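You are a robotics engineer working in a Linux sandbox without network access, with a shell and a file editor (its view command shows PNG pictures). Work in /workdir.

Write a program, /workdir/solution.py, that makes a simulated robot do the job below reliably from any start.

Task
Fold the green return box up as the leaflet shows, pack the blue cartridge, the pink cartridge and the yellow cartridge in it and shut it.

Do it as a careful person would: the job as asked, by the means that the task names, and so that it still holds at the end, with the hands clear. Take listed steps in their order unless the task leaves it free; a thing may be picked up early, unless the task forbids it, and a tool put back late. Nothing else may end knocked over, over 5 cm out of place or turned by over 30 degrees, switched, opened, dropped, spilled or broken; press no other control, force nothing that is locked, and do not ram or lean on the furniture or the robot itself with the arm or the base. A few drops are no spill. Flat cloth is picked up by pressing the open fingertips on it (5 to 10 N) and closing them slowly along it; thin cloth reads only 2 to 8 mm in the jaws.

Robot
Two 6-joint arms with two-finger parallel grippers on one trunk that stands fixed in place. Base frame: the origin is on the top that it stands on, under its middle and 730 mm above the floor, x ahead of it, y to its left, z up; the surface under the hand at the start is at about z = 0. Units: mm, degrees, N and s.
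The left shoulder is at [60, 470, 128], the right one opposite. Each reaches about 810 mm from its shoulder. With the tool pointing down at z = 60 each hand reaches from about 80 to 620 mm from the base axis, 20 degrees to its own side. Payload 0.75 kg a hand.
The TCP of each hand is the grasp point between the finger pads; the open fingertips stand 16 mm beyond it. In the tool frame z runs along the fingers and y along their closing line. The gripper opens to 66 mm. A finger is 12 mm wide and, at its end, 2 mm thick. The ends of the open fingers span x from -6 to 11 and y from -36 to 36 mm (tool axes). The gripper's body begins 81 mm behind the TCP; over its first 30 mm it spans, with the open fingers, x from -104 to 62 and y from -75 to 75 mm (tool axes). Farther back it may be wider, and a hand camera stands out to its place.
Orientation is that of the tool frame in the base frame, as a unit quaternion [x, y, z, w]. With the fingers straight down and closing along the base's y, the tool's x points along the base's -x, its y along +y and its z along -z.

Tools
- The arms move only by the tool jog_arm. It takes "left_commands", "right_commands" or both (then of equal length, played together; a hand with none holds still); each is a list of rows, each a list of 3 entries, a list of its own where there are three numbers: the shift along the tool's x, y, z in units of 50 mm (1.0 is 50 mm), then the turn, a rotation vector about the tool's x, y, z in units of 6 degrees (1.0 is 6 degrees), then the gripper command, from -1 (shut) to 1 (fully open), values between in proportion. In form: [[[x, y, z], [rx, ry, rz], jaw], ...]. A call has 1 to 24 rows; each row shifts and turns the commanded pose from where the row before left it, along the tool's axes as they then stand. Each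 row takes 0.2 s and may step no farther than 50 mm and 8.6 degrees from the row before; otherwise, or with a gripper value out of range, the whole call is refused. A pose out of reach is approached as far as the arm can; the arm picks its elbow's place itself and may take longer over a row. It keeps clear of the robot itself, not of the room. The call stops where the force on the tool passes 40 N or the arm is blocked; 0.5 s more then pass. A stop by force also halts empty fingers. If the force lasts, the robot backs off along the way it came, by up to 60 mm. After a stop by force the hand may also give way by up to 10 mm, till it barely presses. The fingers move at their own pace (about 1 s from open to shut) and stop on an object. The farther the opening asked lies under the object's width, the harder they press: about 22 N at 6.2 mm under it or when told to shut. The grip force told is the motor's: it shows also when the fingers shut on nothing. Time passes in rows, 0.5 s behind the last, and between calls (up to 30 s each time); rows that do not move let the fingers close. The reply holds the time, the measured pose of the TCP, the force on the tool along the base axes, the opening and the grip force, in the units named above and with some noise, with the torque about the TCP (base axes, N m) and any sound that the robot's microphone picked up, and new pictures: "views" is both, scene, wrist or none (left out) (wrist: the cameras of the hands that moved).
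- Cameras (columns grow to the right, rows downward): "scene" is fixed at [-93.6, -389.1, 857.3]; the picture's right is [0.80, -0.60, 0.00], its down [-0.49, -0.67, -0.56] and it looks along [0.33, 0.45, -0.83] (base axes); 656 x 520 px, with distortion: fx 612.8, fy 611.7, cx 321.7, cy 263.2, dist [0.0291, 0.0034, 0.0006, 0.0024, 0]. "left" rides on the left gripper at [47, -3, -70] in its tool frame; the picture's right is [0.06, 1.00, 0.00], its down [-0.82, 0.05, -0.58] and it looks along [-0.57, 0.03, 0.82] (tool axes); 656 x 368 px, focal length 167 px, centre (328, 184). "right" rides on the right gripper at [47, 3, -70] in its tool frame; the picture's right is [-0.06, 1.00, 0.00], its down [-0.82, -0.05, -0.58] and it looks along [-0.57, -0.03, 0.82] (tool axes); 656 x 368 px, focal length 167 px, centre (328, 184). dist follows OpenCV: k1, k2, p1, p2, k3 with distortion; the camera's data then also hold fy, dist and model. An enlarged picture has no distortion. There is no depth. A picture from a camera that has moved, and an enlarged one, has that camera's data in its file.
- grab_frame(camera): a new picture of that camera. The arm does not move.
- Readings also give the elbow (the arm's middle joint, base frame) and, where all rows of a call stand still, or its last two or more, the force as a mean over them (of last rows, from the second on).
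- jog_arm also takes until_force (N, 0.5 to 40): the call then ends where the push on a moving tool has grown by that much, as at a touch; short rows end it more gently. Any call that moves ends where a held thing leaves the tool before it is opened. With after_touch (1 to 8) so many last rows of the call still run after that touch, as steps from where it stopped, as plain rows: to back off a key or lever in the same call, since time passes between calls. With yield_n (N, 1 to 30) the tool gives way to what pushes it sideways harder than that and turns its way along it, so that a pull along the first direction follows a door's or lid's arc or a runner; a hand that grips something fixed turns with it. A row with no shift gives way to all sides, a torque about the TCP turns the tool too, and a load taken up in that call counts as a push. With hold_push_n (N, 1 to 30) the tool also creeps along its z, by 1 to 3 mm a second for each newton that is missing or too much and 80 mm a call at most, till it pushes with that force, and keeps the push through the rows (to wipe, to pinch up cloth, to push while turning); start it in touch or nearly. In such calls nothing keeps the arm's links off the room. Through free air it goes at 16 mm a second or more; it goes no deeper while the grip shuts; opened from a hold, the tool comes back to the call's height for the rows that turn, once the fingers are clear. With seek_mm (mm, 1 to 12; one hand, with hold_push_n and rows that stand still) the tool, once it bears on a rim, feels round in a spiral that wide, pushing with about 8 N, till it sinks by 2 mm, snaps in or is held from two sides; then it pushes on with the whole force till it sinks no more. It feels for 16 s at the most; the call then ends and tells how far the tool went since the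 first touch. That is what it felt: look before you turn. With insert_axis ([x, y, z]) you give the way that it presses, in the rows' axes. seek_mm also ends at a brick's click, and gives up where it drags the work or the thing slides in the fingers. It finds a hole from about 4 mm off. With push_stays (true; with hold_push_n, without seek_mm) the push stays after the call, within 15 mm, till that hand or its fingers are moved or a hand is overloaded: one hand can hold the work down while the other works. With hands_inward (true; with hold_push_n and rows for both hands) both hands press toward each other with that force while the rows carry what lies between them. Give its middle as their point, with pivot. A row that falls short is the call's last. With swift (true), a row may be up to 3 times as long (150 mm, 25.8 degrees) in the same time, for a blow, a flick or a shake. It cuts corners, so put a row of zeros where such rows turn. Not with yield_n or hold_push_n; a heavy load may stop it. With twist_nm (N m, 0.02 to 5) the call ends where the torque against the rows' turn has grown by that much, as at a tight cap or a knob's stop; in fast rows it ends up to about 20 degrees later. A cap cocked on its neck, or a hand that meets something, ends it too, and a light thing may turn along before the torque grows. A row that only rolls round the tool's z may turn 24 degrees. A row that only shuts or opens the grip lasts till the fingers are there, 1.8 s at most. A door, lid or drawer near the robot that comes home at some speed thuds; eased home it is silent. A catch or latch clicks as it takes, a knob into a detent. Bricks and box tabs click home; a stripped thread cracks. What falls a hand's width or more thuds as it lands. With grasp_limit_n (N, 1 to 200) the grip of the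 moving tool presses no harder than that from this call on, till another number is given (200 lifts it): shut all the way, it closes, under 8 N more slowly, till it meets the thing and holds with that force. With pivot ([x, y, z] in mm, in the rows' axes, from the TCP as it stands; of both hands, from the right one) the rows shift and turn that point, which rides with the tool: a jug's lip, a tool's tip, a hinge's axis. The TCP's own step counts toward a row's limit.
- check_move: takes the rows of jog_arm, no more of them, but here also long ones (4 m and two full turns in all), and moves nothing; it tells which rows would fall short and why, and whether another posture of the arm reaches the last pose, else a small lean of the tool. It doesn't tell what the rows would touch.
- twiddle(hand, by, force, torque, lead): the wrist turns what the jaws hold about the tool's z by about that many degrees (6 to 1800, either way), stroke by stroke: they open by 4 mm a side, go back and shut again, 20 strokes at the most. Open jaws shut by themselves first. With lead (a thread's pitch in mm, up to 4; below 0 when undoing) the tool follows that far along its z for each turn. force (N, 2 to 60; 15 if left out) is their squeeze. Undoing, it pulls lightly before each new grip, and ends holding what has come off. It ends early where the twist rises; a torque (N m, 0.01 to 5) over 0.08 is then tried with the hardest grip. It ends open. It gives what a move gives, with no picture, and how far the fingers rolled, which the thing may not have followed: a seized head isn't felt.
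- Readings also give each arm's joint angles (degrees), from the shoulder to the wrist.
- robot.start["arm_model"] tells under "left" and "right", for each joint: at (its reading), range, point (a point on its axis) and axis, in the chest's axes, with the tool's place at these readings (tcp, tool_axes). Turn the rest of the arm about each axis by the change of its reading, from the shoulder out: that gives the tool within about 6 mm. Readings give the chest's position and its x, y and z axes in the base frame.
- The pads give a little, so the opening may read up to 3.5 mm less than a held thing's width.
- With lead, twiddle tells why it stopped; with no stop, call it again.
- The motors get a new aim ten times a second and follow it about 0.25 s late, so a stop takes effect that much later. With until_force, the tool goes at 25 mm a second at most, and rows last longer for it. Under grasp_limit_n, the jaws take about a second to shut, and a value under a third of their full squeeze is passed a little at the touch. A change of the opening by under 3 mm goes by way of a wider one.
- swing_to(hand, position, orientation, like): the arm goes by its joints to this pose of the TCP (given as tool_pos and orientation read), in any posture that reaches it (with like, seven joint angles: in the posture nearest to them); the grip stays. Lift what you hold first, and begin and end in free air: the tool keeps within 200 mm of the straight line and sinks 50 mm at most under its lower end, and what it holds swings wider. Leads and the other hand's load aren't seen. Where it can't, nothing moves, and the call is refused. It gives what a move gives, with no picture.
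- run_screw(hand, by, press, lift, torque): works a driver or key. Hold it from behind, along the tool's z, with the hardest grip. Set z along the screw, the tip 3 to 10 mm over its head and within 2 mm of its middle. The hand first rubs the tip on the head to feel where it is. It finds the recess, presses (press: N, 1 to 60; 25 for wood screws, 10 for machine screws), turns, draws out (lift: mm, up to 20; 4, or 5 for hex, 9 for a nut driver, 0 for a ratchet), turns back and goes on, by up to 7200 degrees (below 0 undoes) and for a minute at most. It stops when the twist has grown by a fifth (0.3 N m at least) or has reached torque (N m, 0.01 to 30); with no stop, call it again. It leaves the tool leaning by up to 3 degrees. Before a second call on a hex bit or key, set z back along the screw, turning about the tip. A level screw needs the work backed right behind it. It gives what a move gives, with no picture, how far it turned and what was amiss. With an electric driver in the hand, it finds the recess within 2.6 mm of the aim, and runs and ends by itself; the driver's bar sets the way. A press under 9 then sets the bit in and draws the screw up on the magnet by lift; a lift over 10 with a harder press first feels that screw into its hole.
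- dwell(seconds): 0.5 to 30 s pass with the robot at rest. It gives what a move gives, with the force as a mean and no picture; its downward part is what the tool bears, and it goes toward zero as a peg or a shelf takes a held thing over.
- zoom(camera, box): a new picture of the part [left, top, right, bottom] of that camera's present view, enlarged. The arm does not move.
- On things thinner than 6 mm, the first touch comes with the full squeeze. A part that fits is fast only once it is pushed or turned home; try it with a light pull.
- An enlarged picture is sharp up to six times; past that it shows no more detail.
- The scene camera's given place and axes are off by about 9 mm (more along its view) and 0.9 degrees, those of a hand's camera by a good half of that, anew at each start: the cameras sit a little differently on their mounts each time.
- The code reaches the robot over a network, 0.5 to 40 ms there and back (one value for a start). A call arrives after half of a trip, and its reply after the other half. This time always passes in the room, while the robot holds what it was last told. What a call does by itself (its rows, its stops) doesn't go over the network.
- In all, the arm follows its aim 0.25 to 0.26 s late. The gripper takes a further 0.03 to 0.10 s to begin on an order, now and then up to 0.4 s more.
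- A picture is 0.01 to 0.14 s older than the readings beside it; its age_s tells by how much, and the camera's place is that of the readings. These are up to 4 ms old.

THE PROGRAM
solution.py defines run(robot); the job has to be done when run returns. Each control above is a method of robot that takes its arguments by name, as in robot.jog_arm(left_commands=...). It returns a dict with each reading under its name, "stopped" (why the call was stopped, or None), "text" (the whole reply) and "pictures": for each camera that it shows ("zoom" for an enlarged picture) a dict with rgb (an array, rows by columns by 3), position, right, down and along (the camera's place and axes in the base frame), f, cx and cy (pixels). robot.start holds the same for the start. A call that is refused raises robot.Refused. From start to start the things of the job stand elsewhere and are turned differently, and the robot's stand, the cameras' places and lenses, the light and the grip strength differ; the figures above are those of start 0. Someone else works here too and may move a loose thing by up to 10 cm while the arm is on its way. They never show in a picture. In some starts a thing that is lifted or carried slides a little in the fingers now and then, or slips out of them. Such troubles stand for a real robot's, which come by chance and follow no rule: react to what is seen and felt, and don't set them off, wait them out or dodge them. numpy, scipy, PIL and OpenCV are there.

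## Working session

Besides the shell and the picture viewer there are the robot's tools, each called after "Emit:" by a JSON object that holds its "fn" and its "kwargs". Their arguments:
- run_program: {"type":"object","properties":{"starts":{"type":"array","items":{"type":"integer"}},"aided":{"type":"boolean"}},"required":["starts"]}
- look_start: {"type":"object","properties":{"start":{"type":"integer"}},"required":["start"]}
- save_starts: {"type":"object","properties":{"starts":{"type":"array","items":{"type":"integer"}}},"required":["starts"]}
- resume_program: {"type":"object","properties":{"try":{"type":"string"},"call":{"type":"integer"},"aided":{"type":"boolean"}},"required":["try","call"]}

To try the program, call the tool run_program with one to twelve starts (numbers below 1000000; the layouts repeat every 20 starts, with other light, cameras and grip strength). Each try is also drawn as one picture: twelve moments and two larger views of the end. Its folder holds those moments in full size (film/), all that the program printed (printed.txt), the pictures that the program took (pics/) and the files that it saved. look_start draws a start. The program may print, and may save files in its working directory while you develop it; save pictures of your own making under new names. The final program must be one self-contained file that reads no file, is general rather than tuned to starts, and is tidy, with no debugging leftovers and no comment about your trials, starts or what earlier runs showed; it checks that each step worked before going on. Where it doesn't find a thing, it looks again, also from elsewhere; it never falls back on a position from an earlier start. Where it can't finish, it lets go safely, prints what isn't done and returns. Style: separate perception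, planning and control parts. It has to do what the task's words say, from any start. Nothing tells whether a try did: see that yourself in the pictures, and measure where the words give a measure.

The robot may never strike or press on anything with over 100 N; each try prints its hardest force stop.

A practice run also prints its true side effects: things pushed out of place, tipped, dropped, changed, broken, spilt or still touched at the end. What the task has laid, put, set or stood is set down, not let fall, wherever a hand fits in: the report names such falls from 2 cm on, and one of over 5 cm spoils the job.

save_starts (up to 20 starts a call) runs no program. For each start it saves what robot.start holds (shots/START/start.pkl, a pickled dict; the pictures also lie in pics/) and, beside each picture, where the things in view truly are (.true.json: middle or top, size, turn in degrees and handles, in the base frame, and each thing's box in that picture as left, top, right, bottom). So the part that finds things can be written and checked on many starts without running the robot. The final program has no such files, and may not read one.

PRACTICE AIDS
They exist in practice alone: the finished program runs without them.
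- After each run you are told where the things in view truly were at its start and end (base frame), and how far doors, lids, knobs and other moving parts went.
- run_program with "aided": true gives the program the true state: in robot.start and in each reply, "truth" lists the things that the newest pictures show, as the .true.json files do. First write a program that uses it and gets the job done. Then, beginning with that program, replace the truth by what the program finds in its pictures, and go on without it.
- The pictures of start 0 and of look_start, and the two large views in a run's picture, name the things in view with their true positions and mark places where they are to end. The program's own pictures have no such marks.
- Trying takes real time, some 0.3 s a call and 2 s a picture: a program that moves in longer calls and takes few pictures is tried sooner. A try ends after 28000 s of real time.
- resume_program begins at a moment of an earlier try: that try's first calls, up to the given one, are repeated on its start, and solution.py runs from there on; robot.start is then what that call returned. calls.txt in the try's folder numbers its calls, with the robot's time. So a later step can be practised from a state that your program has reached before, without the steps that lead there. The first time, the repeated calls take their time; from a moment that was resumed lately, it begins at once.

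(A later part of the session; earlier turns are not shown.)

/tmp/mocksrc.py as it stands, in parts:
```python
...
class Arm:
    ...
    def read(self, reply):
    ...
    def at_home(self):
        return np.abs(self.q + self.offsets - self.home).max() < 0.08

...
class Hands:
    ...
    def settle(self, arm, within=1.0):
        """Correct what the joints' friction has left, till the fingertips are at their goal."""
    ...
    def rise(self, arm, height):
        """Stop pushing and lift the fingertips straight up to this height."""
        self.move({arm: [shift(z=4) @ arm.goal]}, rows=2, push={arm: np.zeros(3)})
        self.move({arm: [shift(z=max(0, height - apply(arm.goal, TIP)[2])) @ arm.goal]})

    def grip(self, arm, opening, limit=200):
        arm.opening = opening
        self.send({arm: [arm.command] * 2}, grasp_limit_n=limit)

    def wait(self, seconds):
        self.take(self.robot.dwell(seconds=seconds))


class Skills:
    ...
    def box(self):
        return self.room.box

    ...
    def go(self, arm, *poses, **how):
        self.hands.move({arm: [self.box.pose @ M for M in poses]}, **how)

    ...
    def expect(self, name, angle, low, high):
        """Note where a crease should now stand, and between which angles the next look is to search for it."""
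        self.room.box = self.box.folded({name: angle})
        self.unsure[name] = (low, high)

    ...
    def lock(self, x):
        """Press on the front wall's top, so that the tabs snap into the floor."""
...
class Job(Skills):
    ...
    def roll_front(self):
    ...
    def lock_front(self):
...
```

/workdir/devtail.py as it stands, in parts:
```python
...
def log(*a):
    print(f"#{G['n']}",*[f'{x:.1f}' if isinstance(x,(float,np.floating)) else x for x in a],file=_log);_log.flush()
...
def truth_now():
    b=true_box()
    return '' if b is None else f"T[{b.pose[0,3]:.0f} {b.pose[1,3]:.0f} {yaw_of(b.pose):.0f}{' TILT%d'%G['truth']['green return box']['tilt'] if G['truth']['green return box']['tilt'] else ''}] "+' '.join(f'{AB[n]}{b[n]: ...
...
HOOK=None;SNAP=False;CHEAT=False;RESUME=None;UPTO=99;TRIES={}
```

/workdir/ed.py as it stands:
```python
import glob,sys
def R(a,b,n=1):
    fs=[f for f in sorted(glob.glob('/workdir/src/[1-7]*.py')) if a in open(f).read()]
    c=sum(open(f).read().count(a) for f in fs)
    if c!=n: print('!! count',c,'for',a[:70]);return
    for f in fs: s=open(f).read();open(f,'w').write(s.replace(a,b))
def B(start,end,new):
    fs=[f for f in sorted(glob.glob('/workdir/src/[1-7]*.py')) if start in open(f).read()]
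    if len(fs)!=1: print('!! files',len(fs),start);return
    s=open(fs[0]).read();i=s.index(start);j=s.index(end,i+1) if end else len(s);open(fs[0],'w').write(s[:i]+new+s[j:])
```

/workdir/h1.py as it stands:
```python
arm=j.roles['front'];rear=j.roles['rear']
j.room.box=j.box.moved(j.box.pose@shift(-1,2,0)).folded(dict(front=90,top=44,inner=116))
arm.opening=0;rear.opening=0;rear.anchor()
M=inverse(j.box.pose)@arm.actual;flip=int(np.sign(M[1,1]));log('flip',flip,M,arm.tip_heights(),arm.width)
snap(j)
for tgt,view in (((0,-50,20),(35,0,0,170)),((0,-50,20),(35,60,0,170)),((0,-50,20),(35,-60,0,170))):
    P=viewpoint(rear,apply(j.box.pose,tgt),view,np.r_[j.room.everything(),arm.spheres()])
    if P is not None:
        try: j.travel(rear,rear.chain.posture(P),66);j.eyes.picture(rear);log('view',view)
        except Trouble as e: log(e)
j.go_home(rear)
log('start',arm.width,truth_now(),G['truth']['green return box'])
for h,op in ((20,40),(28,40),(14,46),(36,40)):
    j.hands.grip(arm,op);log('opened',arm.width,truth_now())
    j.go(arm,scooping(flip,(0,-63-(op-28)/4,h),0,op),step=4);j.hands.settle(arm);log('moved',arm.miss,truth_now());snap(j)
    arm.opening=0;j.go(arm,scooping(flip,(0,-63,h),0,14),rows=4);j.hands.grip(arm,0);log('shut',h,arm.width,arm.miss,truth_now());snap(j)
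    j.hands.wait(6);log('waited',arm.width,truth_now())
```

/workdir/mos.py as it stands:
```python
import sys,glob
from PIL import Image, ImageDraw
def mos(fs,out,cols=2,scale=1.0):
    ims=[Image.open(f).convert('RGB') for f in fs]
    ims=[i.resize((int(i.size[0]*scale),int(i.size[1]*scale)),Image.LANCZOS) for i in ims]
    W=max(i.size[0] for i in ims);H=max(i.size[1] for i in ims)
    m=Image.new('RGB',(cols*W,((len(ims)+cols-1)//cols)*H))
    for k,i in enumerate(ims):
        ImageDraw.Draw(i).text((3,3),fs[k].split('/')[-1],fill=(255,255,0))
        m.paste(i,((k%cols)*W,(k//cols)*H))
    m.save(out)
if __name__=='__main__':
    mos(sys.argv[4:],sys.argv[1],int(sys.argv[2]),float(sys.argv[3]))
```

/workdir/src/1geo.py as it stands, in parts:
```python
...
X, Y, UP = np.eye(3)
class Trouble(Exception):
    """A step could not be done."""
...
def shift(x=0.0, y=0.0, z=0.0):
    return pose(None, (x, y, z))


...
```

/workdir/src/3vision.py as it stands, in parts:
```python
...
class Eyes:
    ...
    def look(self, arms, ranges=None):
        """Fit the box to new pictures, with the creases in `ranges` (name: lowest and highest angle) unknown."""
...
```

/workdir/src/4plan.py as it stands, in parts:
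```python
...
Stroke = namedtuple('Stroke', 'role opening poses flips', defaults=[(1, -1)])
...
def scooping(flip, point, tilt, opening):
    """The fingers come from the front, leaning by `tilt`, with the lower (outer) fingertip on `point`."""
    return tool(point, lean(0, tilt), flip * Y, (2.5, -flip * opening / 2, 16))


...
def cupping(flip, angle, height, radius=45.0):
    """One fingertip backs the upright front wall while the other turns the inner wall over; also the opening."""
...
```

```bash
cd /workdir; ./lg 080_start61; ls runs/080_start61/pics; python mos.py v/a.png 3 0.9 $(ls runs/080_start61/pics/*.png | head -9)
```

```text
#430 flip 1 [[-1. 0. -0. 1.9]
 [0. 1. 0. -52. ]
 [0. 0. -1. 24.6]
 [0. 0. 0. 1. ]] [8.6 8.6] 25.1
#433 snap
#434 start 24.1 T[226 57 1] WT40 IW121 RBE92 LBE93 {'name': 'green return box', 'centre': [226.0, 57.0, 7.0], 'size': [163.0, 123.0, 3.0], 'yaw': 1.0, 'tilt': 0, 'foot_top_z': [5.0, 9.0], 'n': 434}
#435 opened 39.6 T[226 52 1 TILT3] FW86 WT48 IW94 RBE92 LBE93
#437 ! stopped in row 2 (right hand): the held thing left the tool; the commanded pose is now the measured one []
#438 ! stopped in row 1 (right hand): the held thing left the tool; the commanded pose is now the measured one []
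#439 ! stopped in row 1 (right hand): the held thing left the tool; the commanded pose is now the measured one []
#441 ! stopped in row 2 (right hand): the held thing left the tool; the commanded pose is now the measured one []
#442 ! stopped in row 1 (right hand): the held thing left the tool; the commanded pose is now the measured one []
#443 ! stopped in row 1 (right hand): the held thing left the tool; the commanded pose is now the measured one []
#444 ! stopped in row 1 (right hand): the held thing left the tool; the commanded pose is now the measured one []
#445 ! stopped in row 1 (right hand): the held thing left the tool; the commanded pose is now the measured one []
#446 ! stopped in row 1 (right hand): the held thing left the tool; the commanded pose is now the measured one []
#447 ! stopped in row 1 (right hand): the held thing left the tool; the commanded pose is now the measured one []
567_zoom.json
567_zoom.png
568_left.json
568_left.png
569_right.json
569_right.png
```

View /workdir/v/a.png

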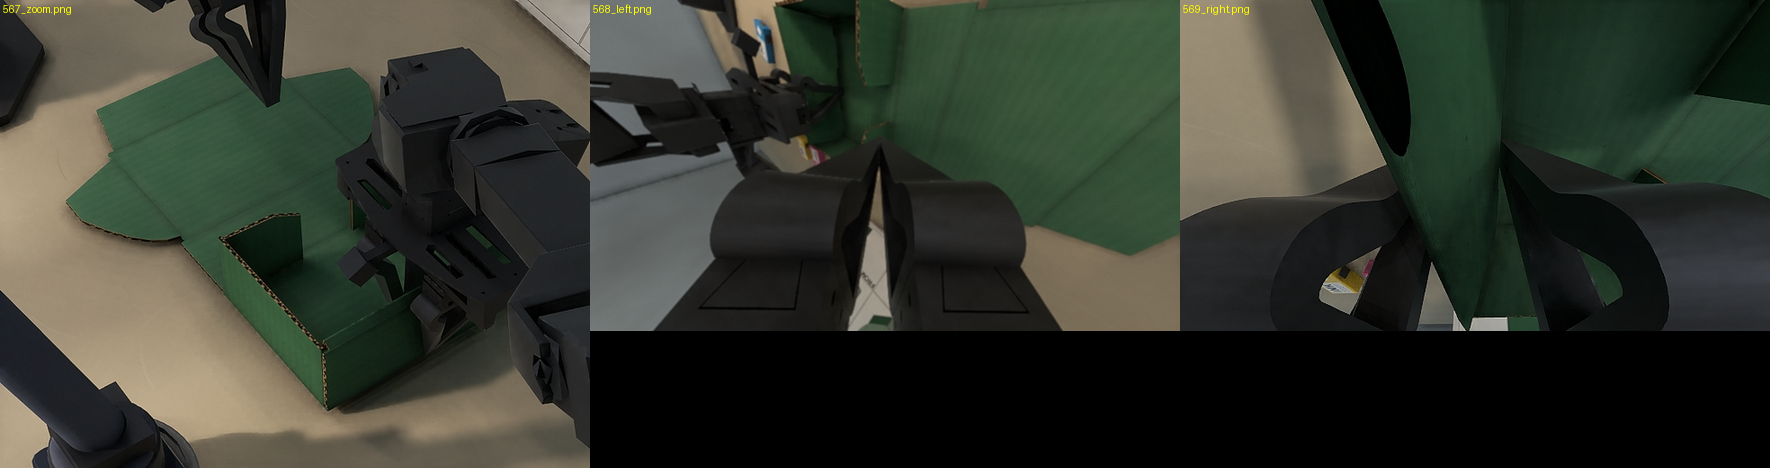

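```bash
cd /workdir
cat > e.py <<'E'
exec(open('/workdir/ed.py').read())
B('''        self.go(arm, scooping(flip, (0, -63, 8), 0, 28), step=3)
''','''    def lock(self, x):''','''        self.go(arm, straddling(flip, 28, 1), step=3)
        self.squeeze(arm, flip)
        self.unsure = {}

    def squeeze(self, arm, flip):
        """Squeeze the inner wall against the front wall, and draw it down till its tabs stand in their slots."""
        trim = arm.trim
        self.hands.settle(arm, 1.5)
        arm.opening = 0
        self.go(arm, straddling(flip, 14), rows=4)
        self.hands.grip(arm, 0)
        log('squeezed', arm.width, arm.miss, truth_now())  # DEV
        for lower in (0, 2, 3):
            if arm.width > 13:
                self.hands.wait(8)
                log(' waited', arm.width, arm.miss, truth_now())  # DEV
            if arm.width > 13:
                self.go(arm, *(straddling(flip, 20, tilt=tilt) for tilt in (-10, 8, -10, 0)), angle=3)
                log(' rocked', arm.width, arm.miss, truth_now())  # DEV
            if arm.width > 13:
                self.hands.grip(arm, 34)
                self.go(arm, straddling(flip, 34, -lower), rows=3)
                self.hands.grip(arm, 0)
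                log(' again', arm.width, arm.miss, truth_now())  # DEV
        arm.trim, thickness = trim, arm.width
        if thickness < 13:
            self.go(arm, straddling(flip, 8, -2), rows=4, push={arm: -12 * UP})
            log(' drawn', arm.width, arm.miss, truth_now())  # DEV
            self.hands.grip(arm, 14)
            log(' loosed', arm.width, arm.miss, truth_now())  # DEV
            self.go(arm, shift(y=-2) @ straddling(flip, 14, 4), rows=3, push={arm: np.zeros(3)})
        self.hands.grip(arm, 28 if thickness < 13 else 60)
        self.hands.rise(arm, 110)
        if thickness > 13:
            raise Trouble('the inner wall has not gone down')

''')
R('''CUP = Stroke('front', 44''','''def straddling(flip, opening, up=0.0, tilt=0.0):
    """The jaws span the doubled front wall: low for leverage, yet above the inner wall's edge, which would catch."""
    return scooping(flip, (0, -63, 11.5 + up), tilt, opening)


CUP = Stroke('front', 44''')
R("cupping(flip, 105, 35, 42)[0], scooping(flip, (0, -63, 8), 0, 28)])","cupping(flip, 105, 35, 42)[0], straddling(flip, 28)])")
R("[scooping(flip, (0, -71, z), 0, 28) for z in (110, 10)]","[shift(y=-8) @ straddling(flip, 28, up) for up in (100, 0)]")
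R('''        for name, angle, low, high in (('front', 86, 0, 100), ('top', 76, 20, 100), ('inner', 103, 0, 120)):
            self.expect(name, angle, low, high)
''','''        self.expect_roll(86, 76, 103)
''')
R('''    def expect_lid(self''','''    def expect_roll(self, front, top, inner):
        self.expect('front', front, 0, 100)
        self.expect('top', top, 20, 100)
        self.expect('inner', inner, 0, 120)

    def expect_lid(self''')
R('''        views = self.eyes.look([arm for arm in self.hands.arms if not arm.at_home()], self.unsure)
        self.unsure = {}
''','''        try:
            views = self.eyes.look([arm for arm in self.hands.arms if not arm.at_home()], self.unsure)
        except Unseen:
            if self.is_rolled() and not self.hands.clicks:  # an unlocked front wall may have sprung open
                self.expect_roll(52, 46, 74)
            raise
        self.unsure = {}
''')
R('''        return self.room.box

    # ---- getting about''','''        return self.room.box

    def is_rolled(self):
        return self.box['front'] > 75 and self.box['top'] + self.box['inner'] > 160

    # ---- getting about''')
R('''        if self.box['front'] > 75 and self.box['top'] + self.box['inner'] > 160:
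            return
''','''        if self.is_rolled():
            return
''')
R('''    def lock_front(self):
''','''    def lock_front(self):
        self.roll_front()
''')
R("except Unseen:","except Trouble:")
E
python e.py; cat src/1geo.py; sed -n 140,271p src/2model.py
```

```text
"""Folds the green return box up, packs the three cartridges in it and shuts it."""
import re
from collections import namedtuple
from contextlib import suppress
from itertools import product

import cv2
import numpy as np
from scipy.optimize import least_squares
from scipy.spatial.distance import cdist
from scipy.spatial.transform import Rotation

HANDS = ('left', 'right')
X, Y, UP = np.eye(3)


class Trouble(Exception):
    """A step could not be done."""


class Blocked(Trouble):
    """The robot cut a move short."""


# ---------------------------------------------------------------- geometry

def unit(v):
    v = np.asarray(v, float)
    return v / np.linalg.norm(v)


def sind(a):
    return np.sin(np.radians(a))


def cosd(a):
    return np.cos(np.radians(a))


def rot(vector):
    return cv2.Rodrigues(np.asarray(vector, float))[0]


def rotvec(R):
    return Rotation.from_matrix(R).as_rotvec()


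def pose(R=None, p=(0, 0, 0)):
    M = np.eye(4)
    if R is not None:
        M[:3, :3] = R
    M[:3, 3] = p
    return M


def inverse(M):
    return pose(M[:3, :3].T, -M[:3, :3].T @ M[:3, 3])


def apply(M, points):
    return np.asarray(points, float) @ M[:3, :3].T + M[:3, 3]


def shift(x=0.0, y=0.0, z=0.0):
    return pose(None, (x, y, z))


def turn(axis, degrees, about=(0, 0, 0)):
    R = rot(unit(axis) * np.radians(degrees))
    return pose(R, about - R @ np.asarray(about, float))


def planar(x, y, yaw):
    return shift(x, y) @ turn(UP, yaw)


def yaw_of(M):
    return np.degrees(np.arctan2(M[1, 0], M[0, 0]))


def wrap(degrees, period=360):
    return (degrees + period / 2) % period - period / 2


def nudge(values):
    """A small motion from a shift (mm) and a rotation vector (degrees)."""
    return pose(rot(np.radians(values[3:])), values[:3])


def between(A, B, s):
    return pose(A[:3, :3] @ rot(s * rotvec(A[:3, :3].T @ B[:3, :3])), A[:3, 3] + s * (B[:3, 3] - A[:3, 3]))


def steps(stops, count):
    """Values that lead from the first stop through the others, `count` of them to each."""
    return [value for a, b in zip(stops, stops[1:]) for value in np.linspace(a, b, count + 1)[1:]]


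def apart(A, B):
    """Distance (mm) and angle (degrees) between two poses."""
    return np.linalg.norm(A[:3, 3] - B[:3, 3]), np.degrees(np.linalg.norm(rotvec(A[:3, :3].T @ B[:3, :3])))


def nearest_rotation(columns):
    u, _, v = np.linalg.svd(columns)
    return u @ v


TIP = (2.5, 0, 16)


def lean(toward_x, toward_y):
    """A downward direction that leans by these angles toward +x and +y."""
    return unit([np.tan(np.radians(toward_x)), np.tan(np.radians(toward_y)), -1])


def tool(point, along, closing, spot=TIP):
    """The tool pose that puts its `spot` on `point`, with the fingers along `along`."""
    z = unit(along)
    y = unit(closing - z * (z @ closing))
    R = np.stack([np.cross(y, z), y, z], 1)
    return pose(R, np.asarray(point, float) - R @ np.asarray(spot, float))


def spheres(points, radii):
    points = np.reshape(points, (-1, 3))
    return np.column_stack([points, np.broadcast_to(radii, len(points))])


def gap(these, those):
    """The least distance between two sets of spheres."""
    return (cdist(these[:, :3], those[:, :3]) - these[:, 3:] - those[:, 3]).min(initial=1000.0)




class Room:
    """What is known of the things on the top."""
    MAST = spheres([(0, 0, z) for z in range(20, 620, 20)], [46] * 3 + [24] * 27)
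    FEET = spheres([(60, y, z) for y in (-470, 470) for z in (0, 60, 120)], [80, 65, 60] * 2)
    SHEET = np.r_[on_leaflet(list(product(range(-210, 211, 21), range(0, 304, 20)))),
                  list(product(range(30, 200, 32), range(-210, 211, 30), [0]))]

    def __init__(self):
        self.box = None
        self.leaflet = None
        self.cartridges = {}

    def sheet(self):
        return spheres(np.empty((0, 3)) if self.leaflet is None else apply(self.leaflet, self.SHEET), 5)

    def furniture(self):
        return np.r_[self.MAST, self.FEET, self.sheet()]

    def loose(self, but=None):
        return np.concatenate([np.empty((0, 4))] + [cartridge.spheres() for colour, cartridge in
                                                    self.cartridges.items() if colour != but])

    def everything(self):
        return np.r_[self.furniture(), self.loose(), self.box.spheres() if self.box else np.empty((0, 4))]

    def packed(self, colour):
        x, y, _ = apply(inverse(self.box.pose), self.cartridges[colour].pose[:3, 3])
        return self.box['front'] > 70 and abs(x) < 70 and abs(y) < 50


CAMERAS = np.array([(50, 0, -75, 20), (-80, 0, -122, 34), (-45, 0, -125, 25)], float)
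PALM = np.array([(0, 58, -92, 30), (0, -58, -92, 30), (0, 0, -95, 34), (0, 0, -145, 40), (0, 0, -200, 48)], float)


def hand_spheres(M, opening):
    """A gripper as spheres: its two cameras first, then its palm and its fingers."""
    fingers = [(2, side * (opening / 2 + out), z, radius) for side in (1, -1)
               for out, z, radius in ((8, -55, 24), (5, -20, 14), (2, 8, 8))]
    parts = np.r_[CAMERAS, PALM, fingers]
    return spheres(apply(M, parts[:, :3]), parts[:, 3])


class Chain:
    """Kinematics of one arm, and how its soft joints trail their command."""
    USED = [0, 1, 3, 4, 5, 6]
    COMPLIANCE = np.radians([0.62, 0.165, 0.165, 0.78, 0.6, 1.5])
    FRICTION = np.radians([0.30, 0.24, 0.47, 0.18, 0.16, 0.33])
    FRICTION_PER_NM = np.radians([0, 0.07, 0, 0, 0, 0])
    MASSES = np.array([0, 0.8, 0.32, 0.41, 0.12, 0.6])

    def __init__(self, start, hand):
        model = start['arm_model'][hand]
        chest = np.array([0, 0, round(start['chest position'][2])])
        self.at = np.radians(model['at'])[self.USED]
        self.limits = np.radians(model['range'])[self.USED]
        self.points = np.array(model['point'])[self.USED] + chest
        self.axes = np.array([unit(model['axis'][i]) for i in self.USED])
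        self.home = pose(nearest_rotation(np.array(model['tool_axes']).T), model['tcp'] + chest)
        self.shoulder = self.points[1]

    def links(self, q):
        """The tool pose and each joint's point and axis."""
        R, p = np.eye(3), np.zeros(3)
        points, axes = np.empty((6, 3)), np.empty((6, 3))
        for i in range(6):
            points[i], axes[i] = R @ self.points[i] + p, R @ self.axes[i]
            step = rot(self.axes[i] * (q[i] - self.at[i]))
            R = R @ step
            p = points[i] - R @ self.points[i]
        return pose(R, p) @ self.home, points, axes

    def forward(self, q):
        return self.links(q)[0]

    def spheres(self, q, opening):
        """The hand and the forearm."""
        M, points, _ = self.links(q)
        return np.r_[hand_spheres(M, opening), spheres(np.linspace(points[2], points[4], 7), 36)]

    def solve(self, target, q):
        """Joint angles near q for this pose, or None if it is out of reach."""
        q = np.array(q, float)
        for _ in range(40):
            M, points, axes = self.links(q)
            error = np.r_[target[:3, 3] - M[:3, 3], 200 * rotvec(target[:3, :3] @ M[:3, :3].T)]
            if np.abs(error).max() < 0.02:
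                return q
            J = np.r_[np.cross(axes, M[:3, 3] - points).T, 200 * axes.T]
            step = np.linalg.solve(J.T @ J + 4 * np.eye(6), J.T @ error)
            q += step * min(1, 0.4 / np.abs(step).max())
        return None

    def posture(self, target):
        """The elbow-up joint angles for this pose, or None."""
        wrist = apply(target, (0, 0, -200)) - self.shoulder
        home = self.points[4] - self.shoulder
        q = np.radians([0, 20, 85, 0, 75, 0])
        q[0] = self.at[0] + self.axes[0, 2] * np.radians(wrap(np.degrees(
            np.arctan2(wrist[1], wrist[0]) - np.arctan2(home[1], home[0]))))
        roll = self.forward(q)[:3, :3].T @ target[:3, :3]
        q[5] = np.arctan2(roll[1, 0] - roll[0, 1], roll[0, 0] + roll[1, 1]) * np.sign(self.axes[5] @ self.home[:3, 2])
        q = self.solve(target, q)
        if q is None:
            return None
        q[[3, 5]] = np.radians(wrap(np.degrees(q[[3, 5]])))
        return q if self.allows(q) else None

    def along(self, poses, q=None, margin=2.0):
        """Joint angles for one pose after the other, or None."""
        path = [self.posture(poses[0]) if q is None else q]
        for target in poses:
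            path.append(None if path[-1] is None else self.solve(target, path[-1]))
            if not self.allows(path[-1], margin):
                return None
        return path[1:]

    def allows(self, q, margin=2.0):
        margin = np.radians([margin, margin, margin + 12, margin, margin, margin])
        return q is not None and np.all(q > self.limits[:, 0] + margin) and np.all(q < self.limits[:, 1] - margin)

    def loading(self, q, push):
        """How far the command must lead to bear the weight and push with the fingertips; and the dead band."""
        M, points, axes = self.links(q)
        centres = np.r_[(points[:-1] + points[1:]) / 2, [apply(M, (-15, 0, -100))]]
        weight = np.array([axes[j] @ np.cross(self.MASSES[j:] @ (centres[j:] - points[j]), -9.81e-3 * UP)
                           for j in range(6)])
        torque = np.cross(axes, apply(M, TIP) - points) @ push / 1000 - weight
        return self.COMPLIANCE * torque, self.FRICTION + self.FRICTION_PER_NM * np.abs(torque)
```

```bash
cd /workdir; sed -n 1,249p src/3vision.py; sed -n 256,440p src/4plan.py
```

```text
# ---------------------------------------------------------------- perception

def camera_pose(picture):
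    axes = np.stack([picture['right'], picture['down'], picture['along']], 1)
    return pose(nearest_rotation(axes), picture['position'])


class View:
    """A picture, the pose of its camera, and which pixels are green (1), bare (-1) or hidden by something (0).
    The screens are spheres that stand for the dark arms; the bare top is taken to be at least as bright as `light`."""

    def __init__(self, picture, camera, screens=(), light=0.0):
        self.camera = camera
        self.focal = np.array([picture['f'], picture.get('fy', picture['f'])])
        self.centre = np.array([picture['cx'], picture['cy']]) - 0.5
        rgb = np.ascontiguousarray(picture['rgb'], np.uint8)
        if 'dist' in picture:
            lens = np.array([[self.focal[0], 0, self.centre[0]], [0, self.focal[1], self.centre[1]], [0, 0, 1]])
            rgb = cv2.undistort(rgb, lens, np.asarray(picture['dist'], float))
        self.rgb = cv2.GaussianBlur(rgb.astype(np.float32), (0, 0), 0.6)
        red, green, blue = cv2.split(self.rgb)
        tint = np.minimum((green - red) / (green + red + 10), (green - blue) / (green + blue + 10) + 0.05)
        value = self.rgb.max(2)
        self.bright = max(light, np.percentile(np.append(value[tint < 0.08], light), 85))
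        self.green = tint - 0.085
        dark = np.full(value.shape, 0.4, np.float32)
        for *middle, radius in screens:
            depth = (middle - camera[:3, 3]) @ camera[:3, 2]
            if depth > 100:
                cv2.circle(dark, self.project(np.array(middle)).astype(int).tolist(),
                           int((radius + 22) * self.focal[0] / depth), 0.62, -1)
        covered = (self.green < 0) & ((value < dark * self.bright) | (blue > 1.15 * red) |
                                      (self.rgb.min(2) < 0.45 * value))
        covered = cv2.morphologyEx(covered.astype(np.uint8), cv2.MORPH_OPEN, np.ones((5, 5)))
        self.hidden = cv2.dilate(covered, np.ones((5, 5))).astype(np.float32)
        self.kind = np.where(self.green > 0, 1, self.hidden - 1).astype(np.float32)

    def project(self, points, camera=None):
        camera = self.camera if camera is None else camera
        local = (points - camera[:3, 3]) @ camera[:3, :3]
        return local[..., :2] / np.maximum(local[..., 2:], 1e-3) * self.focal + self.centre

    def rays(self, pixels):
        return np.column_stack([(pixels - self.centre) / self.focal, np.ones(len(pixels))]) @ self.camera[:3, :3].T

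    def on_level(self, pixels, height):
        rays = self.rays(pixels)
        return self.camera[:3, 3] + rays * ((height - self.camera[2, 3]) / np.minimum(rays[:, 2:], -1e-3))

    @staticmethod
    def sample(image, pixels, outside=0.0):
        """The image's values at these pixels."""
        if not pixels.size:
            return np.zeros(pixels.shape[:-1], np.float32)
        grid = np.clip(pixels, -9, 9999).astype(np.float32).reshape(len(pixels), -1, 2)
        return cv2.remap(image, grid, None, cv2.INTER_LINEAR, borderValue=outside).reshape(pixels.shape[:-1])


def sweep_poses(views, images, points, weights, xs, ys, yaws):
    """The planar pose at which the weighted points meet the highest values in the images, and that mean value."""
    shifts = np.array(list(product(xs, ys, [0])), np.float32)
    best = (-np.inf, None)
    for yaw in yaws:
        cloud = apply(turn(UP, yaw), points).astype(np.float32) + shifts[:, None]
        scores = sum(view.sample(image, view.project(cloud, view.camera.astype(np.float32))) @ weights
                     for view, image in zip(views, images))
        if scores.max() > best[0]:
            best = (scores.max(), planar(*shifts[scores.argmax(), :2], yaw))
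    return best[1], best[0] / weights[weights > 0].sum()


def search_pose(views, images, points, weights, near, reach, swing, step=12):
    """Coarse to fine search within `reach` mm and `swing` degrees of a planar pose."""
    pitch = step / 2
    while True:
        offsets = np.arange(-int(reach / step), int(reach / step) + 1) * step
        yaws = yaw_of(near) + np.arange(-int(swing / pitch), int(swing / pitch) + 1) * pitch
        blurred = [cv2.GaussianBlur(image, (0, 0), step / 5) for image in images]
        near, score = sweep_poses(views, blurred, points, weights, near[0, 3] + offsets, near[1, 3] + offsets, yaws)
        if step <= 3:
            return near, score
        reach, swing, step, pitch = 1.5 * step, min(swing, 1.5 * pitch), step / 2, pitch / 2


def search_box(box, views, reach, swing, step=12):
    """Where the box, folded as it is, covers most green and least bare top."""
    model = box.moved(np.eye(4))
    points = np.r_[model.surface()[::3], model.outline()[::2]]
    place, score = search_pose(views, [view.kind for view in views], points, np.ones(len(points), np.float32),
                               box.pose, reach, swing, step)
    return box.moved(place), score


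def search_blank(view, near, reach, swing, step):
    """Where the flat blank covers green and has bare top around it."""
    around = (BLANK.edge_points + 14 * BLANK.edge_normals)[::4]
    around = np.insert(around[BLANK.panel_at(around) < 0], 2, 0, axis=1)
    inside = Box(np.eye(4)).surface()[::3]
    weights = np.r_[np.ones(len(inside)), -np.ones(len(around))].astype(np.float32)
    return search_pose([view], [view.kind], np.r_[inside, around], weights, near, reach, swing, step)


def find_blank(views):
    """The flat blank, looked for all over the first view and checked in the others; None if it is not there."""
    guesses = [search_blank(views[0], planar(220, 150, yaw), 260, 24, 16)[0] for yaw in range(0, 360, 45)]
    best = Box(max(guesses, key=lambda guess: sum(search_blank(view, guess, 48, 8, 8)[1] for view in views)))
    return best if (views[0].sample(views[0].kind, views[0].project(best.surface())) > 0).mean() > 0.3 else None


def find_leaflet(views):
    """The frame of the leaflet's lower edge, from the grid of green drawings on it; None if it is not in view."""
    big = [(u + a, 51 + b) for u in (-103, 103) for a in (-18, 0, 18) for b in (-20, 0, 20)]
    small = [(u + a, v) for u in (-151, -50, 50, 151) for v in (140, 225) for a in (-12, 12)]
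    blank = list(product((-190, -170, -30, 0, 30, 55, 155, 185), (20, 50, 80))) + \
        list(product((-203, -101, 0, 101, 203), (110, 143, 188, 260))) + list(product((-103, 103), (2, 100)))
    weights = np.r_[np.ones(len(big + small)), -1.2 * np.ones(len(blank))].astype(np.float32)
    images = [(view.green > -0.01).astype(np.float32) for view in views]
    place, score = search_pose(views, images, on_leaflet(big + small + blank), weights, planar(470, 150, 0), 420, 30)
    return place if score > 0.35 else None


Edges = namedtuple('Edges', 'panels points heights pixels normals')


def first_hits(frames, eye, rays):
    """How far along each ray the nearest panel lies, in lengths of the ray."""
    nearest = np.full(len(rays), np.inf)
    for number, frame in enumerate(frames):
        origin, ways = (eye - frame[:3, 3]) @ frame[:3, :3], rays @ frame[:3, :3]
        far = ((CARD if origin[2] > CARD / 2 else 0) - origin[2]) / np.where(ways[:, 2] == 0, 1e-9, ways[:, 2])
        hit = (far > 0) & (BLANK.panel_at(origin[:2] + far[:, None] * ways[:, :2]) == number)
        nearest[hit] = np.minimum(nearest[hit], far[hit])
    return nearest


def expected_edges(box, view):
    """The edge points of the box at which the picture should turn from green to something else."""
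    frames, eye = box.frames(), view.camera[:3, 3]
    panels, points, outward = BLANK.edge_panels, BLANK.edge_points, BLANK.edge_normals
    eyes = np.einsum('nij,ni->nj', frames[:, :3, :3], eye - frames[:, :3, 3])[panels]
    heights = np.where(eyes[:, 2] > CARD / 2, CARD, 0)
    spots, inside = (placed(frames, panels, points - inset * outward, heights) for inset in (0, 1.5))
    pixels = view.project(spots)
    along = view.project(placed(frames, panels, points + outward[:, ::-1] * (1, -1), heights)) - pixels
    normals = along[:, ::-1] * (1, -1) / np.maximum(np.linalg.norm(along, axis=1, keepdims=True), 1e-6)
    depth = ((pixels - view.project(inside)) * normals).sum(1)
    normals *= np.sign(depth)[:, None]
    rim = ((view.project(placed(frames, panels, points, CARD - heights)) - pixels) * normals).sum(1)
    keep = (view.sample(view.hidden, pixels, 1.0) < 0.5) & (np.abs(depth) > 0.12)
    index = np.flatnonzero(keep)
    distance = np.linalg.norm(inside[index] - eye, axis=1)
    seen = (1 - first_hits(frames, eye, inside[index] - eye)) * distance < 1.5
    free = np.isinf(first_hits(frames, eye, view.rays(pixels[index] + 2.5 * normals[index])))
    cut, rim = BLANK.edge_cut[index], rim[index]
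    index = index[seen & ((free & (cut | (rim < 0.5))) | (cut & (rim > 1.0)))]
    return Edges(panels[index], points[index], heights[index], pixels[index], normals[index])


def edge_offsets(view, edges, reach):
    """How far along its normal each edge shows in the picture (pixels); NaN where it does not."""
    steps = np.arange(-reach, reach + 0.1, 0.5)
    lines = edges.pixels[:, None] + steps[:, None] * edges.normals[:, None]
    green, hidden = view.sample(view.green, lines), view.sample(view.hidden, lines, 1.0)
    ends = (green[:, :-1] > 0) & (green[:, 1:] <= 0) & (hidden[:, 1:] < 0.5)
    offsets = np.where(ends, steps[:-1] + 0.5 * green[:, :-1] / np.maximum(green[:, :-1] - green[:, 1:], 1e-6), np.inf)
    offsets = offsets[np.arange(len(offsets)), np.abs(offsets).argmin(1)]
    return np.where(np.isfinite(offsets), offsets, np.nan)


def matched_edges(box, view, reach):
    """The expected edges that show, each with the pixel where it does."""
    edges = expected_edges(box, view)
    offsets = edge_offsets(view, edges, reach)
    edges = edges._replace(pixels=edges.pixels + offsets[:, None] * edges.normals)
    return Edges(*(part[np.isfinite(offsets)] for part in edges))


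def misfit(view, edges, frames, camera):
    pixels = view.project(placed(frames, edges.panels, edges.points, edges.heights), camera)
    return ((pixels - edges.pixels) * edges.normals).sum(1)


def softened(errors, scale):
    """Residuals whose squares grow only slowly past `scale`."""
    return np.sign(errors) * scale * np.sqrt(np.log1p((errors / scale) ** 2))


def support(box, views, panels=NAMES):
    """How many edge points of these panels show where they should, and how many points speak against them."""
    numbers = [NAMES.index(name) for name in panels]
    found = missing = 0.0
    for view in views:
        edges = expected_edges(box, view)
        offsets = edge_offsets(view, edges, 3)[np.isin(edges.panels, numbers)]
        fits = np.nan_to_num(np.exp(-(offsets / 2.2) ** 4))
        faces = view.project(box.surface()[np.isin(BLANK.face_panels, numbers)])
        found += fits.sum()
        missing += (1 - fits).sum() + 3 * (view.sample(view.kind, faces) < -0.9).sum()
    return found, missing


def cover(box, view, pitch=12):
    """How much more green than bare top the box covers in the view, in squares of `pitch` mm."""
    eye = view.camera[:3, 3]
    toward = apply(box.pose, (0, 50, 40)) - eye
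    across = np.linalg.svd([toward])[2][1:]
    rays = toward + np.mgrid[-240:241:pitch, -240:241:pitch].reshape(2, -1).T @ across
    return view.sample(view.kind, view.project(eye + rays[np.isfinite(first_hits(box.frames(), eye, rays))])).sum()


def carried_by(name):
    """A panel and all that hang on it."""
    return [name] + [far for child in NAMES if PANELS[child].parent == name for far in carried_by(child)]


def scan_creases(box, views, ranges, step):
    """The box with these creases, the first of which carries the others, at the angles that the views bear out best."""
    def score(option):
        found, missing = support(option, views, carried_by(next(iter(ranges))))
        covered = sum(cover(option, view) for view in views) if len(ranges) > 1 else 0
        return found - 0.4 * missing + covered - 0.04 * sum(abs(option[name] - box[name]) for name in ranges)

    grid = product(*(np.arange(low, high + 1, step) for low, high in ranges.values()))
    return max([box] + [box.folded(dict(zip(ranges, angles))) for angles in grid], key=score)


def refine_box(box, views, doubts, reaches=(9, 6, 4, 2.5, 2.5)):
    """Fit the box's pose and the creases in `doubts` (name: degrees) to the edges; also how sure each value is."""
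    spread = np.r_[8, 8, 4, 1.0, 0.4, list(doubts.values())]

    def model(values):
        return Box(box.pose @ planar(*values[:3]), {**box.angles, **{
            name: box[name] + change for name, change in zip(doubts, values[5:])}})

    def residuals(scaled):
        values = scaled * spread
        frames = shift(z=values[3]) @ model(values).frames()
        errors = [misfit(view, edges, frames, view.camera) + values[4] for view, edges in zip(views, matches)]
        return np.r_[softened(np.concatenate(errors), reach / 3) / 1.5, scaled]

    scaled = np.zeros(len(spread))
    for reach in reaches:
        matches = [matched_edges(model(scaled * spread), view, reach) for view in views]
        result = least_squares(residuals, scaled, max_nfev=5)
        scaled = result.x
    errors = np.sqrt(np.diag(np.linalg.inv(result.jac.T @ result.jac))) * spread
    return model(scaled * spread), {'place': np.hypot(*errors[:2]), 'yaw': errors[2], **dict(zip(doubts, errors[5:]))}



def choose_stage(wished, strokes, roles, room):
    """The place for the box, as near the one wished as may be, that gives the strokes room."""
    offsets = sorted(product(range(-90, 46, 15), range(-120, 121, 30), (0, -12, 12)),
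                     key=lambda offset: np.linalg.norm(np.multiply(offset, (1, 0.6, 3))))
    best = (-np.inf, wished)
    for x, y, yaw in offsets:
        place = shift(x, y) @ wished @ turn(UP, yaw)
        cost = 0.04 * np.linalg.norm((x, 0.6 * y, 3 * yaw))
        if 20 - cost <= best[0]:
            break
        best = max(best, (room_at(place, strokes, roles, room) - cost, place), key=lambda option: option[0])
    return best[1]


def slide_path(room, goal):
    """Places that take the box toward the goal without pushing it against the leaflet."""
    sheet = room.sheet()
    needed = min(8, gap(room.box.spheres(), sheet) - 1)

    def path(back):
        via = shift(-back) @ room.box.pose
        count = int(max(apart(via, goal)[0] / 20, apart(via, goal)[1] / 5)) + 2
        places = [room.box.pose] + [between(via, goal, s) for s in np.linspace(0, 1, count)]
        clear = [gap(room.box.moved(place).spheres(), sheet) >= needed for place in places] + [False]
        return places[:clear.index(False)]

    return min((path(back) for back in (0, 20, 40, 60)), key=lambda places: round(sum(apart(places[-1], goal))))


def poking(arm, point):
    """The shut fingers stand on a point (base frame), leaning the more the farther it lies from the shoulder."""
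    out = (point - arm.chain.shoulder) * (1, 1, 0)
    tilt = np.interp(np.linalg.norm(out), (450, 720), (0, 35))
    return tool(point, unit(out) * sind(tilt) - UP * cosd(tilt), np.cross(UP, out))


def drag_stroke(role, arm, y, places):
    """A fingertip on the box's middle line takes the box through these places."""
    poses = [inverse(places[0]) @ poking(arm, apply(place, (0, y, CARD))) for place in places]
    return Stroke(role, 0, lambda flip: [shift(z=95) @ poses[0], *poses], (1,))


def plan_drag(room, roles, goal):
    """The places through which the box is dragged next, and the strokes that do it; none if there is no way.
    One fingertip can only shift the box; it takes both hands to turn it."""
    furniture, box = room.furniture(), room.box

    def track(role, y, places):
        """The arm's spheres at the places, as far as it gets."""
        arm, found = roles[role], []
        for place in places:
            M = poking(arm, apply(place, (0, y, CARD)))
            clear, path = clearance(arm, [M, shift(z=95) @ M], 0, furniture)
            card = box.moved(place).spheres()
            near = np.linalg.norm((M[:3, 3] - arm.chain.shoulder)[:2]) < 200
            if near or clear < 10 or gap(hand_spheres(M, 0), card[card[:, 2] > 12]) < 0:
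                break
            found.append(arm.chain.spheres(path[0], 0))
        return found

    line = np.array([(0, y) for y in (0, 90, -90, 175, -150)], float)
    spots = line[placed(box.frames(), BLANK.panel_at(line), line)[:, 2] < 4, 1]
    options = []
    if apart(box.pose, goal)[1] > 5:
        places = slide_path(room, goal)
        tracks = {(role, y): track(role, y, places) for role in roles for y in spots}
        for front, rear in product(spots, spots):
            clear = [gap(*both) > 15 for both in zip(tracks['front', front], tracks['rear', rear])] + [False]
            if rear - front > 170 and clear.index(False) > 2:
                options.append((clear.index(False) / len(places) + 0.5 + 1e-4 * (rear - front),
                                places[:clear.index(False)], {'front': front, 'rear': rear}))
    if apart(box.pose, goal)[0] > 12:
        places = slide_path(room, planar(*goal[:2, 3], yaw_of(box.pose)))
        for role, y in product(roles, spots):
            count = len(track(role, y, places))
            if count > 2:
                far = np.linalg.norm(apply(box.pose, (0, y, 0)) - roles[role].chain.shoulder)
                options.append((0.9 * count / len(places) - 1e-5 * (far + 2 * abs(y)), places[:count], {role: y}))
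    _, places, contacts = max(options, key=lambda option: option[0], default=(0, [], {}))
    return places, [drag_stroke(role, roles[role], y, places) for role, y in contacts.items()]


def tow_stroke(role, places):
    """The jaws reach over the finished front wall and take the box through these places."""
    def poses(flip):
        way = [inverse(places[0]) @ place @ tool((0, -58, 38), -UP, flip * Y) for place in places]
        return [shift(z=70) @ way[0], *way, shift(z=70) @ way[-1]]
    return Stroke(role, 32, poses)


def choose_home(chain, eye):
    """The joint angles at which an arm is out of the way and does not hide the work from a camera at `eye`."""
    sights = np.array([unit(spot - eye) for spot in product(range(80, 380, 40), range(-200, 330, 50), [10])])

    def hides(q):
        parts = chain.spheres(q, 66)
        return (np.linalg.norm(np.cross(sights[:, None], parts[:, :3] - eye), axis=2) < parts[:, 3] + 8).any(1).mean()

    near, far = (chain.posture(tool((x, y * np.sign(chain.shoulder[1]), 230), -UP, Y))
                 for x, y in ((265, 410), (190, 600)))
    return far if hides(far) < hides(near) - 0.2 else near


def plan_route(arm, goal, opening, obstacles):
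    """Joint angles by which the arm gets to the joint angles `goal` through free air."""
    chain, start = arm.chain, arm.q + arm.offsets

    def room_for(q):
        parts = chain.spheres(q, opening)
        if arm.load:
            parts = np.r_[parts, spheres(apply(chain.forward(q), [(-18, 0, 10), (22, 0, 10)]), 22)]
        return min(gap(parts, obstacles), (parts[:, 2] - parts[:, 3]).min() + 5)

    def detours(q):
        M = chain.forward(q)
        targets = [shift(z=50) @ M, shift(z=120) @ M, M @ shift(z=-70), shift(z=100) @ M @ shift(z=-70),
                   tool((*M[:2, 3], 260), -UP, M[:3, 1])]
        return [[]] + [path for path in (chain.along([target], q) for target in targets) if path]

    def length(route):
        return np.abs(np.diff(route, axis=0)[:, :5]).sum()

    def least_room(route):
        return min(room_for(q) for a, b in zip(route, route[1:])
                   for q in np.linspace(a, b, int(np.abs((b - a) / (1, 1, 1, 2, 2, 3)).max() / 0.03) + 2))

    needed = min(18, room_for(start) - 2, room_for(goal) - 2)
    routes = sorted(([start, *first, *last, goal] for first, last in product(detours(start), detours(goal))), key=length)
    routes += [[start, *first, arm.home, *last, goal] for first, last in product(detours(start)[:3], detours(goal)[:3])]
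    best = (-np.inf, None)
    for route in routes:
        best = max(best, (least_room(route), route), key=lambda option: option[0])
        if best[0] >= needed:
            break
    if best[0] < min(needed, 4) - 4:
        raise Trouble(f'the {arm.hand} arm finds no free way')
    return best[1][1:]


VIEWS = [(10, 0, 0, 270, 0), (25, 0, 90, 280, 60), (25, 0, -90, 280, -60), (15, 25, 45, 240, -80), (15, -25, -45, 240, 80),
         (40, 0, 0, 300, 0), (35, 25, -130, 260, 40), (35, -25, 130, 260, -40), (0, 0, -60, 200, -110)]


def viewpoint(arm, target, view, obstacles):
    """A pose from which the hand's camera sees the target, or None. A view gives the tool's lean outward and
    sideways, its roll and the camera's distance."""
    outward, sideways, roll, distance = view[:4]
    radial = unit((target - arm.chain.shoulder) * (1, 1, 0))
    side = np.cross(UP, radial)
    for more in (0, 12, -12, 24, -24, 36):
        along = np.tan(np.radians(min(outward + more, 60))) * radial + np.tan(np.radians(sideways)) * side - UP
        M = tool(target, along, side * cosd(roll) + radial * sind(roll), (47 - 0.16 * distance, 0, distance - 70))
        if clearance(arm, [M], 66, obstacles)[0] > 35:
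            return M
    return None


def grasping(flip, pitch):
    """The jaws span a cartridge's width, leaning along it by `pitch`."""
    return tool((0, 0, 6.5), lean(pitch, 0), flip * Y)


def setting_down(place, grip, tilt=0.0):
    """The hand's poses over and at the place, where the cartridge stands on one edge if it is tilted."""
    low = shift(z=20 * abs(sind(tilt))) @ turn(place[:3, 0], tilt, place[:3, 3]) @ place @ grip
    return [low @ shift(z=-85), low]


def parking_places(room, colour, kept_free):
    """Where a cartridge is out of the way: first the places beside the strip in which the box is worked on."""
    cartridge, obstacles = room.cartridges[colour], np.r_[room.furniture(), room.box.spheres(), kept_free]
    options = [cartridge._replace(pose=planar(x, y, yaw)) for x, y, yaw in
               product(range(35, 500, 35), range(-455, 400, 35), (0, 90))]
    options = [option.pose for option in options if gap(option.spheres(), room.sheet()) > 40 and
               gap(option.spheres(), room.loose(but=colour)) > 24 and gap(option.spheres(), obstacles) > 22]
    return sorted(options, key=lambda place: apart(place, cartridge.pose)[0] + 600 * (place[0, 3] < 400) +
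                  600 * (50 < place[0, 3] < 370))
```

```bash
cd /workdir; ls v | tr '\n' ' ' | cut -c1-1500; ./build final; awk 'length>120{print FILENAME": "FNR": "$0}' solution.py
```

```text
a.png b.png m0.png m1.png m1.txt m2.txt rect.png 
solution.py: 918:         folding(name, flip, first, first, 13, 75), folding(name, flip, first, first, 13), folding(name, flip, first, 140)])
solution.py: 985:     span = np.array([0, -55 + radius * sind(angle) - 1.5 * cosd(angle), RIM + radius * cosd(angle) + 1.5 * sind(angle)]) \
solution.py: 997:     scooping(flip, (0, -175, 110), 30, 44), scooping(flip, (0, -175, 30), 56, 44), scooping(flip, (0, -150, 14), 56, 44),
solution.py: 1062:     return np.concatenate([hand_spheres(place @ M, stroke.opening) for flip in stroke.flips for M in stroke.poses(flip)])
solution.py: 1241:     routes = sorted(([start, *first, *last, goal] for first, last in product(detours(start), detours(goal))), key=length)
solution.py: 1253: VIEWS = [(10, 0, 0, 270, 0), (25, 0, 90, 280, 60), (25, 0, -90, 280, -60), (15, 25, 45, 240, -80), (15, -25, -45, 240, 80),
solution.py: 1719:                 ends = {way: setting_down(place @ turn(UP, 90 - 90 * way), grasping(*key), tilt * way) for way in (1, -1)}
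solution.py: 1927:         for point, tilt, arm.opening in (((0, -135, 14), 56, 44), ((0, -112, 17), 56, 44), (on_front(40, 50, 1.5), 56, 44),
solution.py: 2031:         self.hands.move({guide: [shift(*self.box.pose[:3, :3] @ way) @ guide.goal for way in ((0, -25, 8), (0, -60, 30))]})
```

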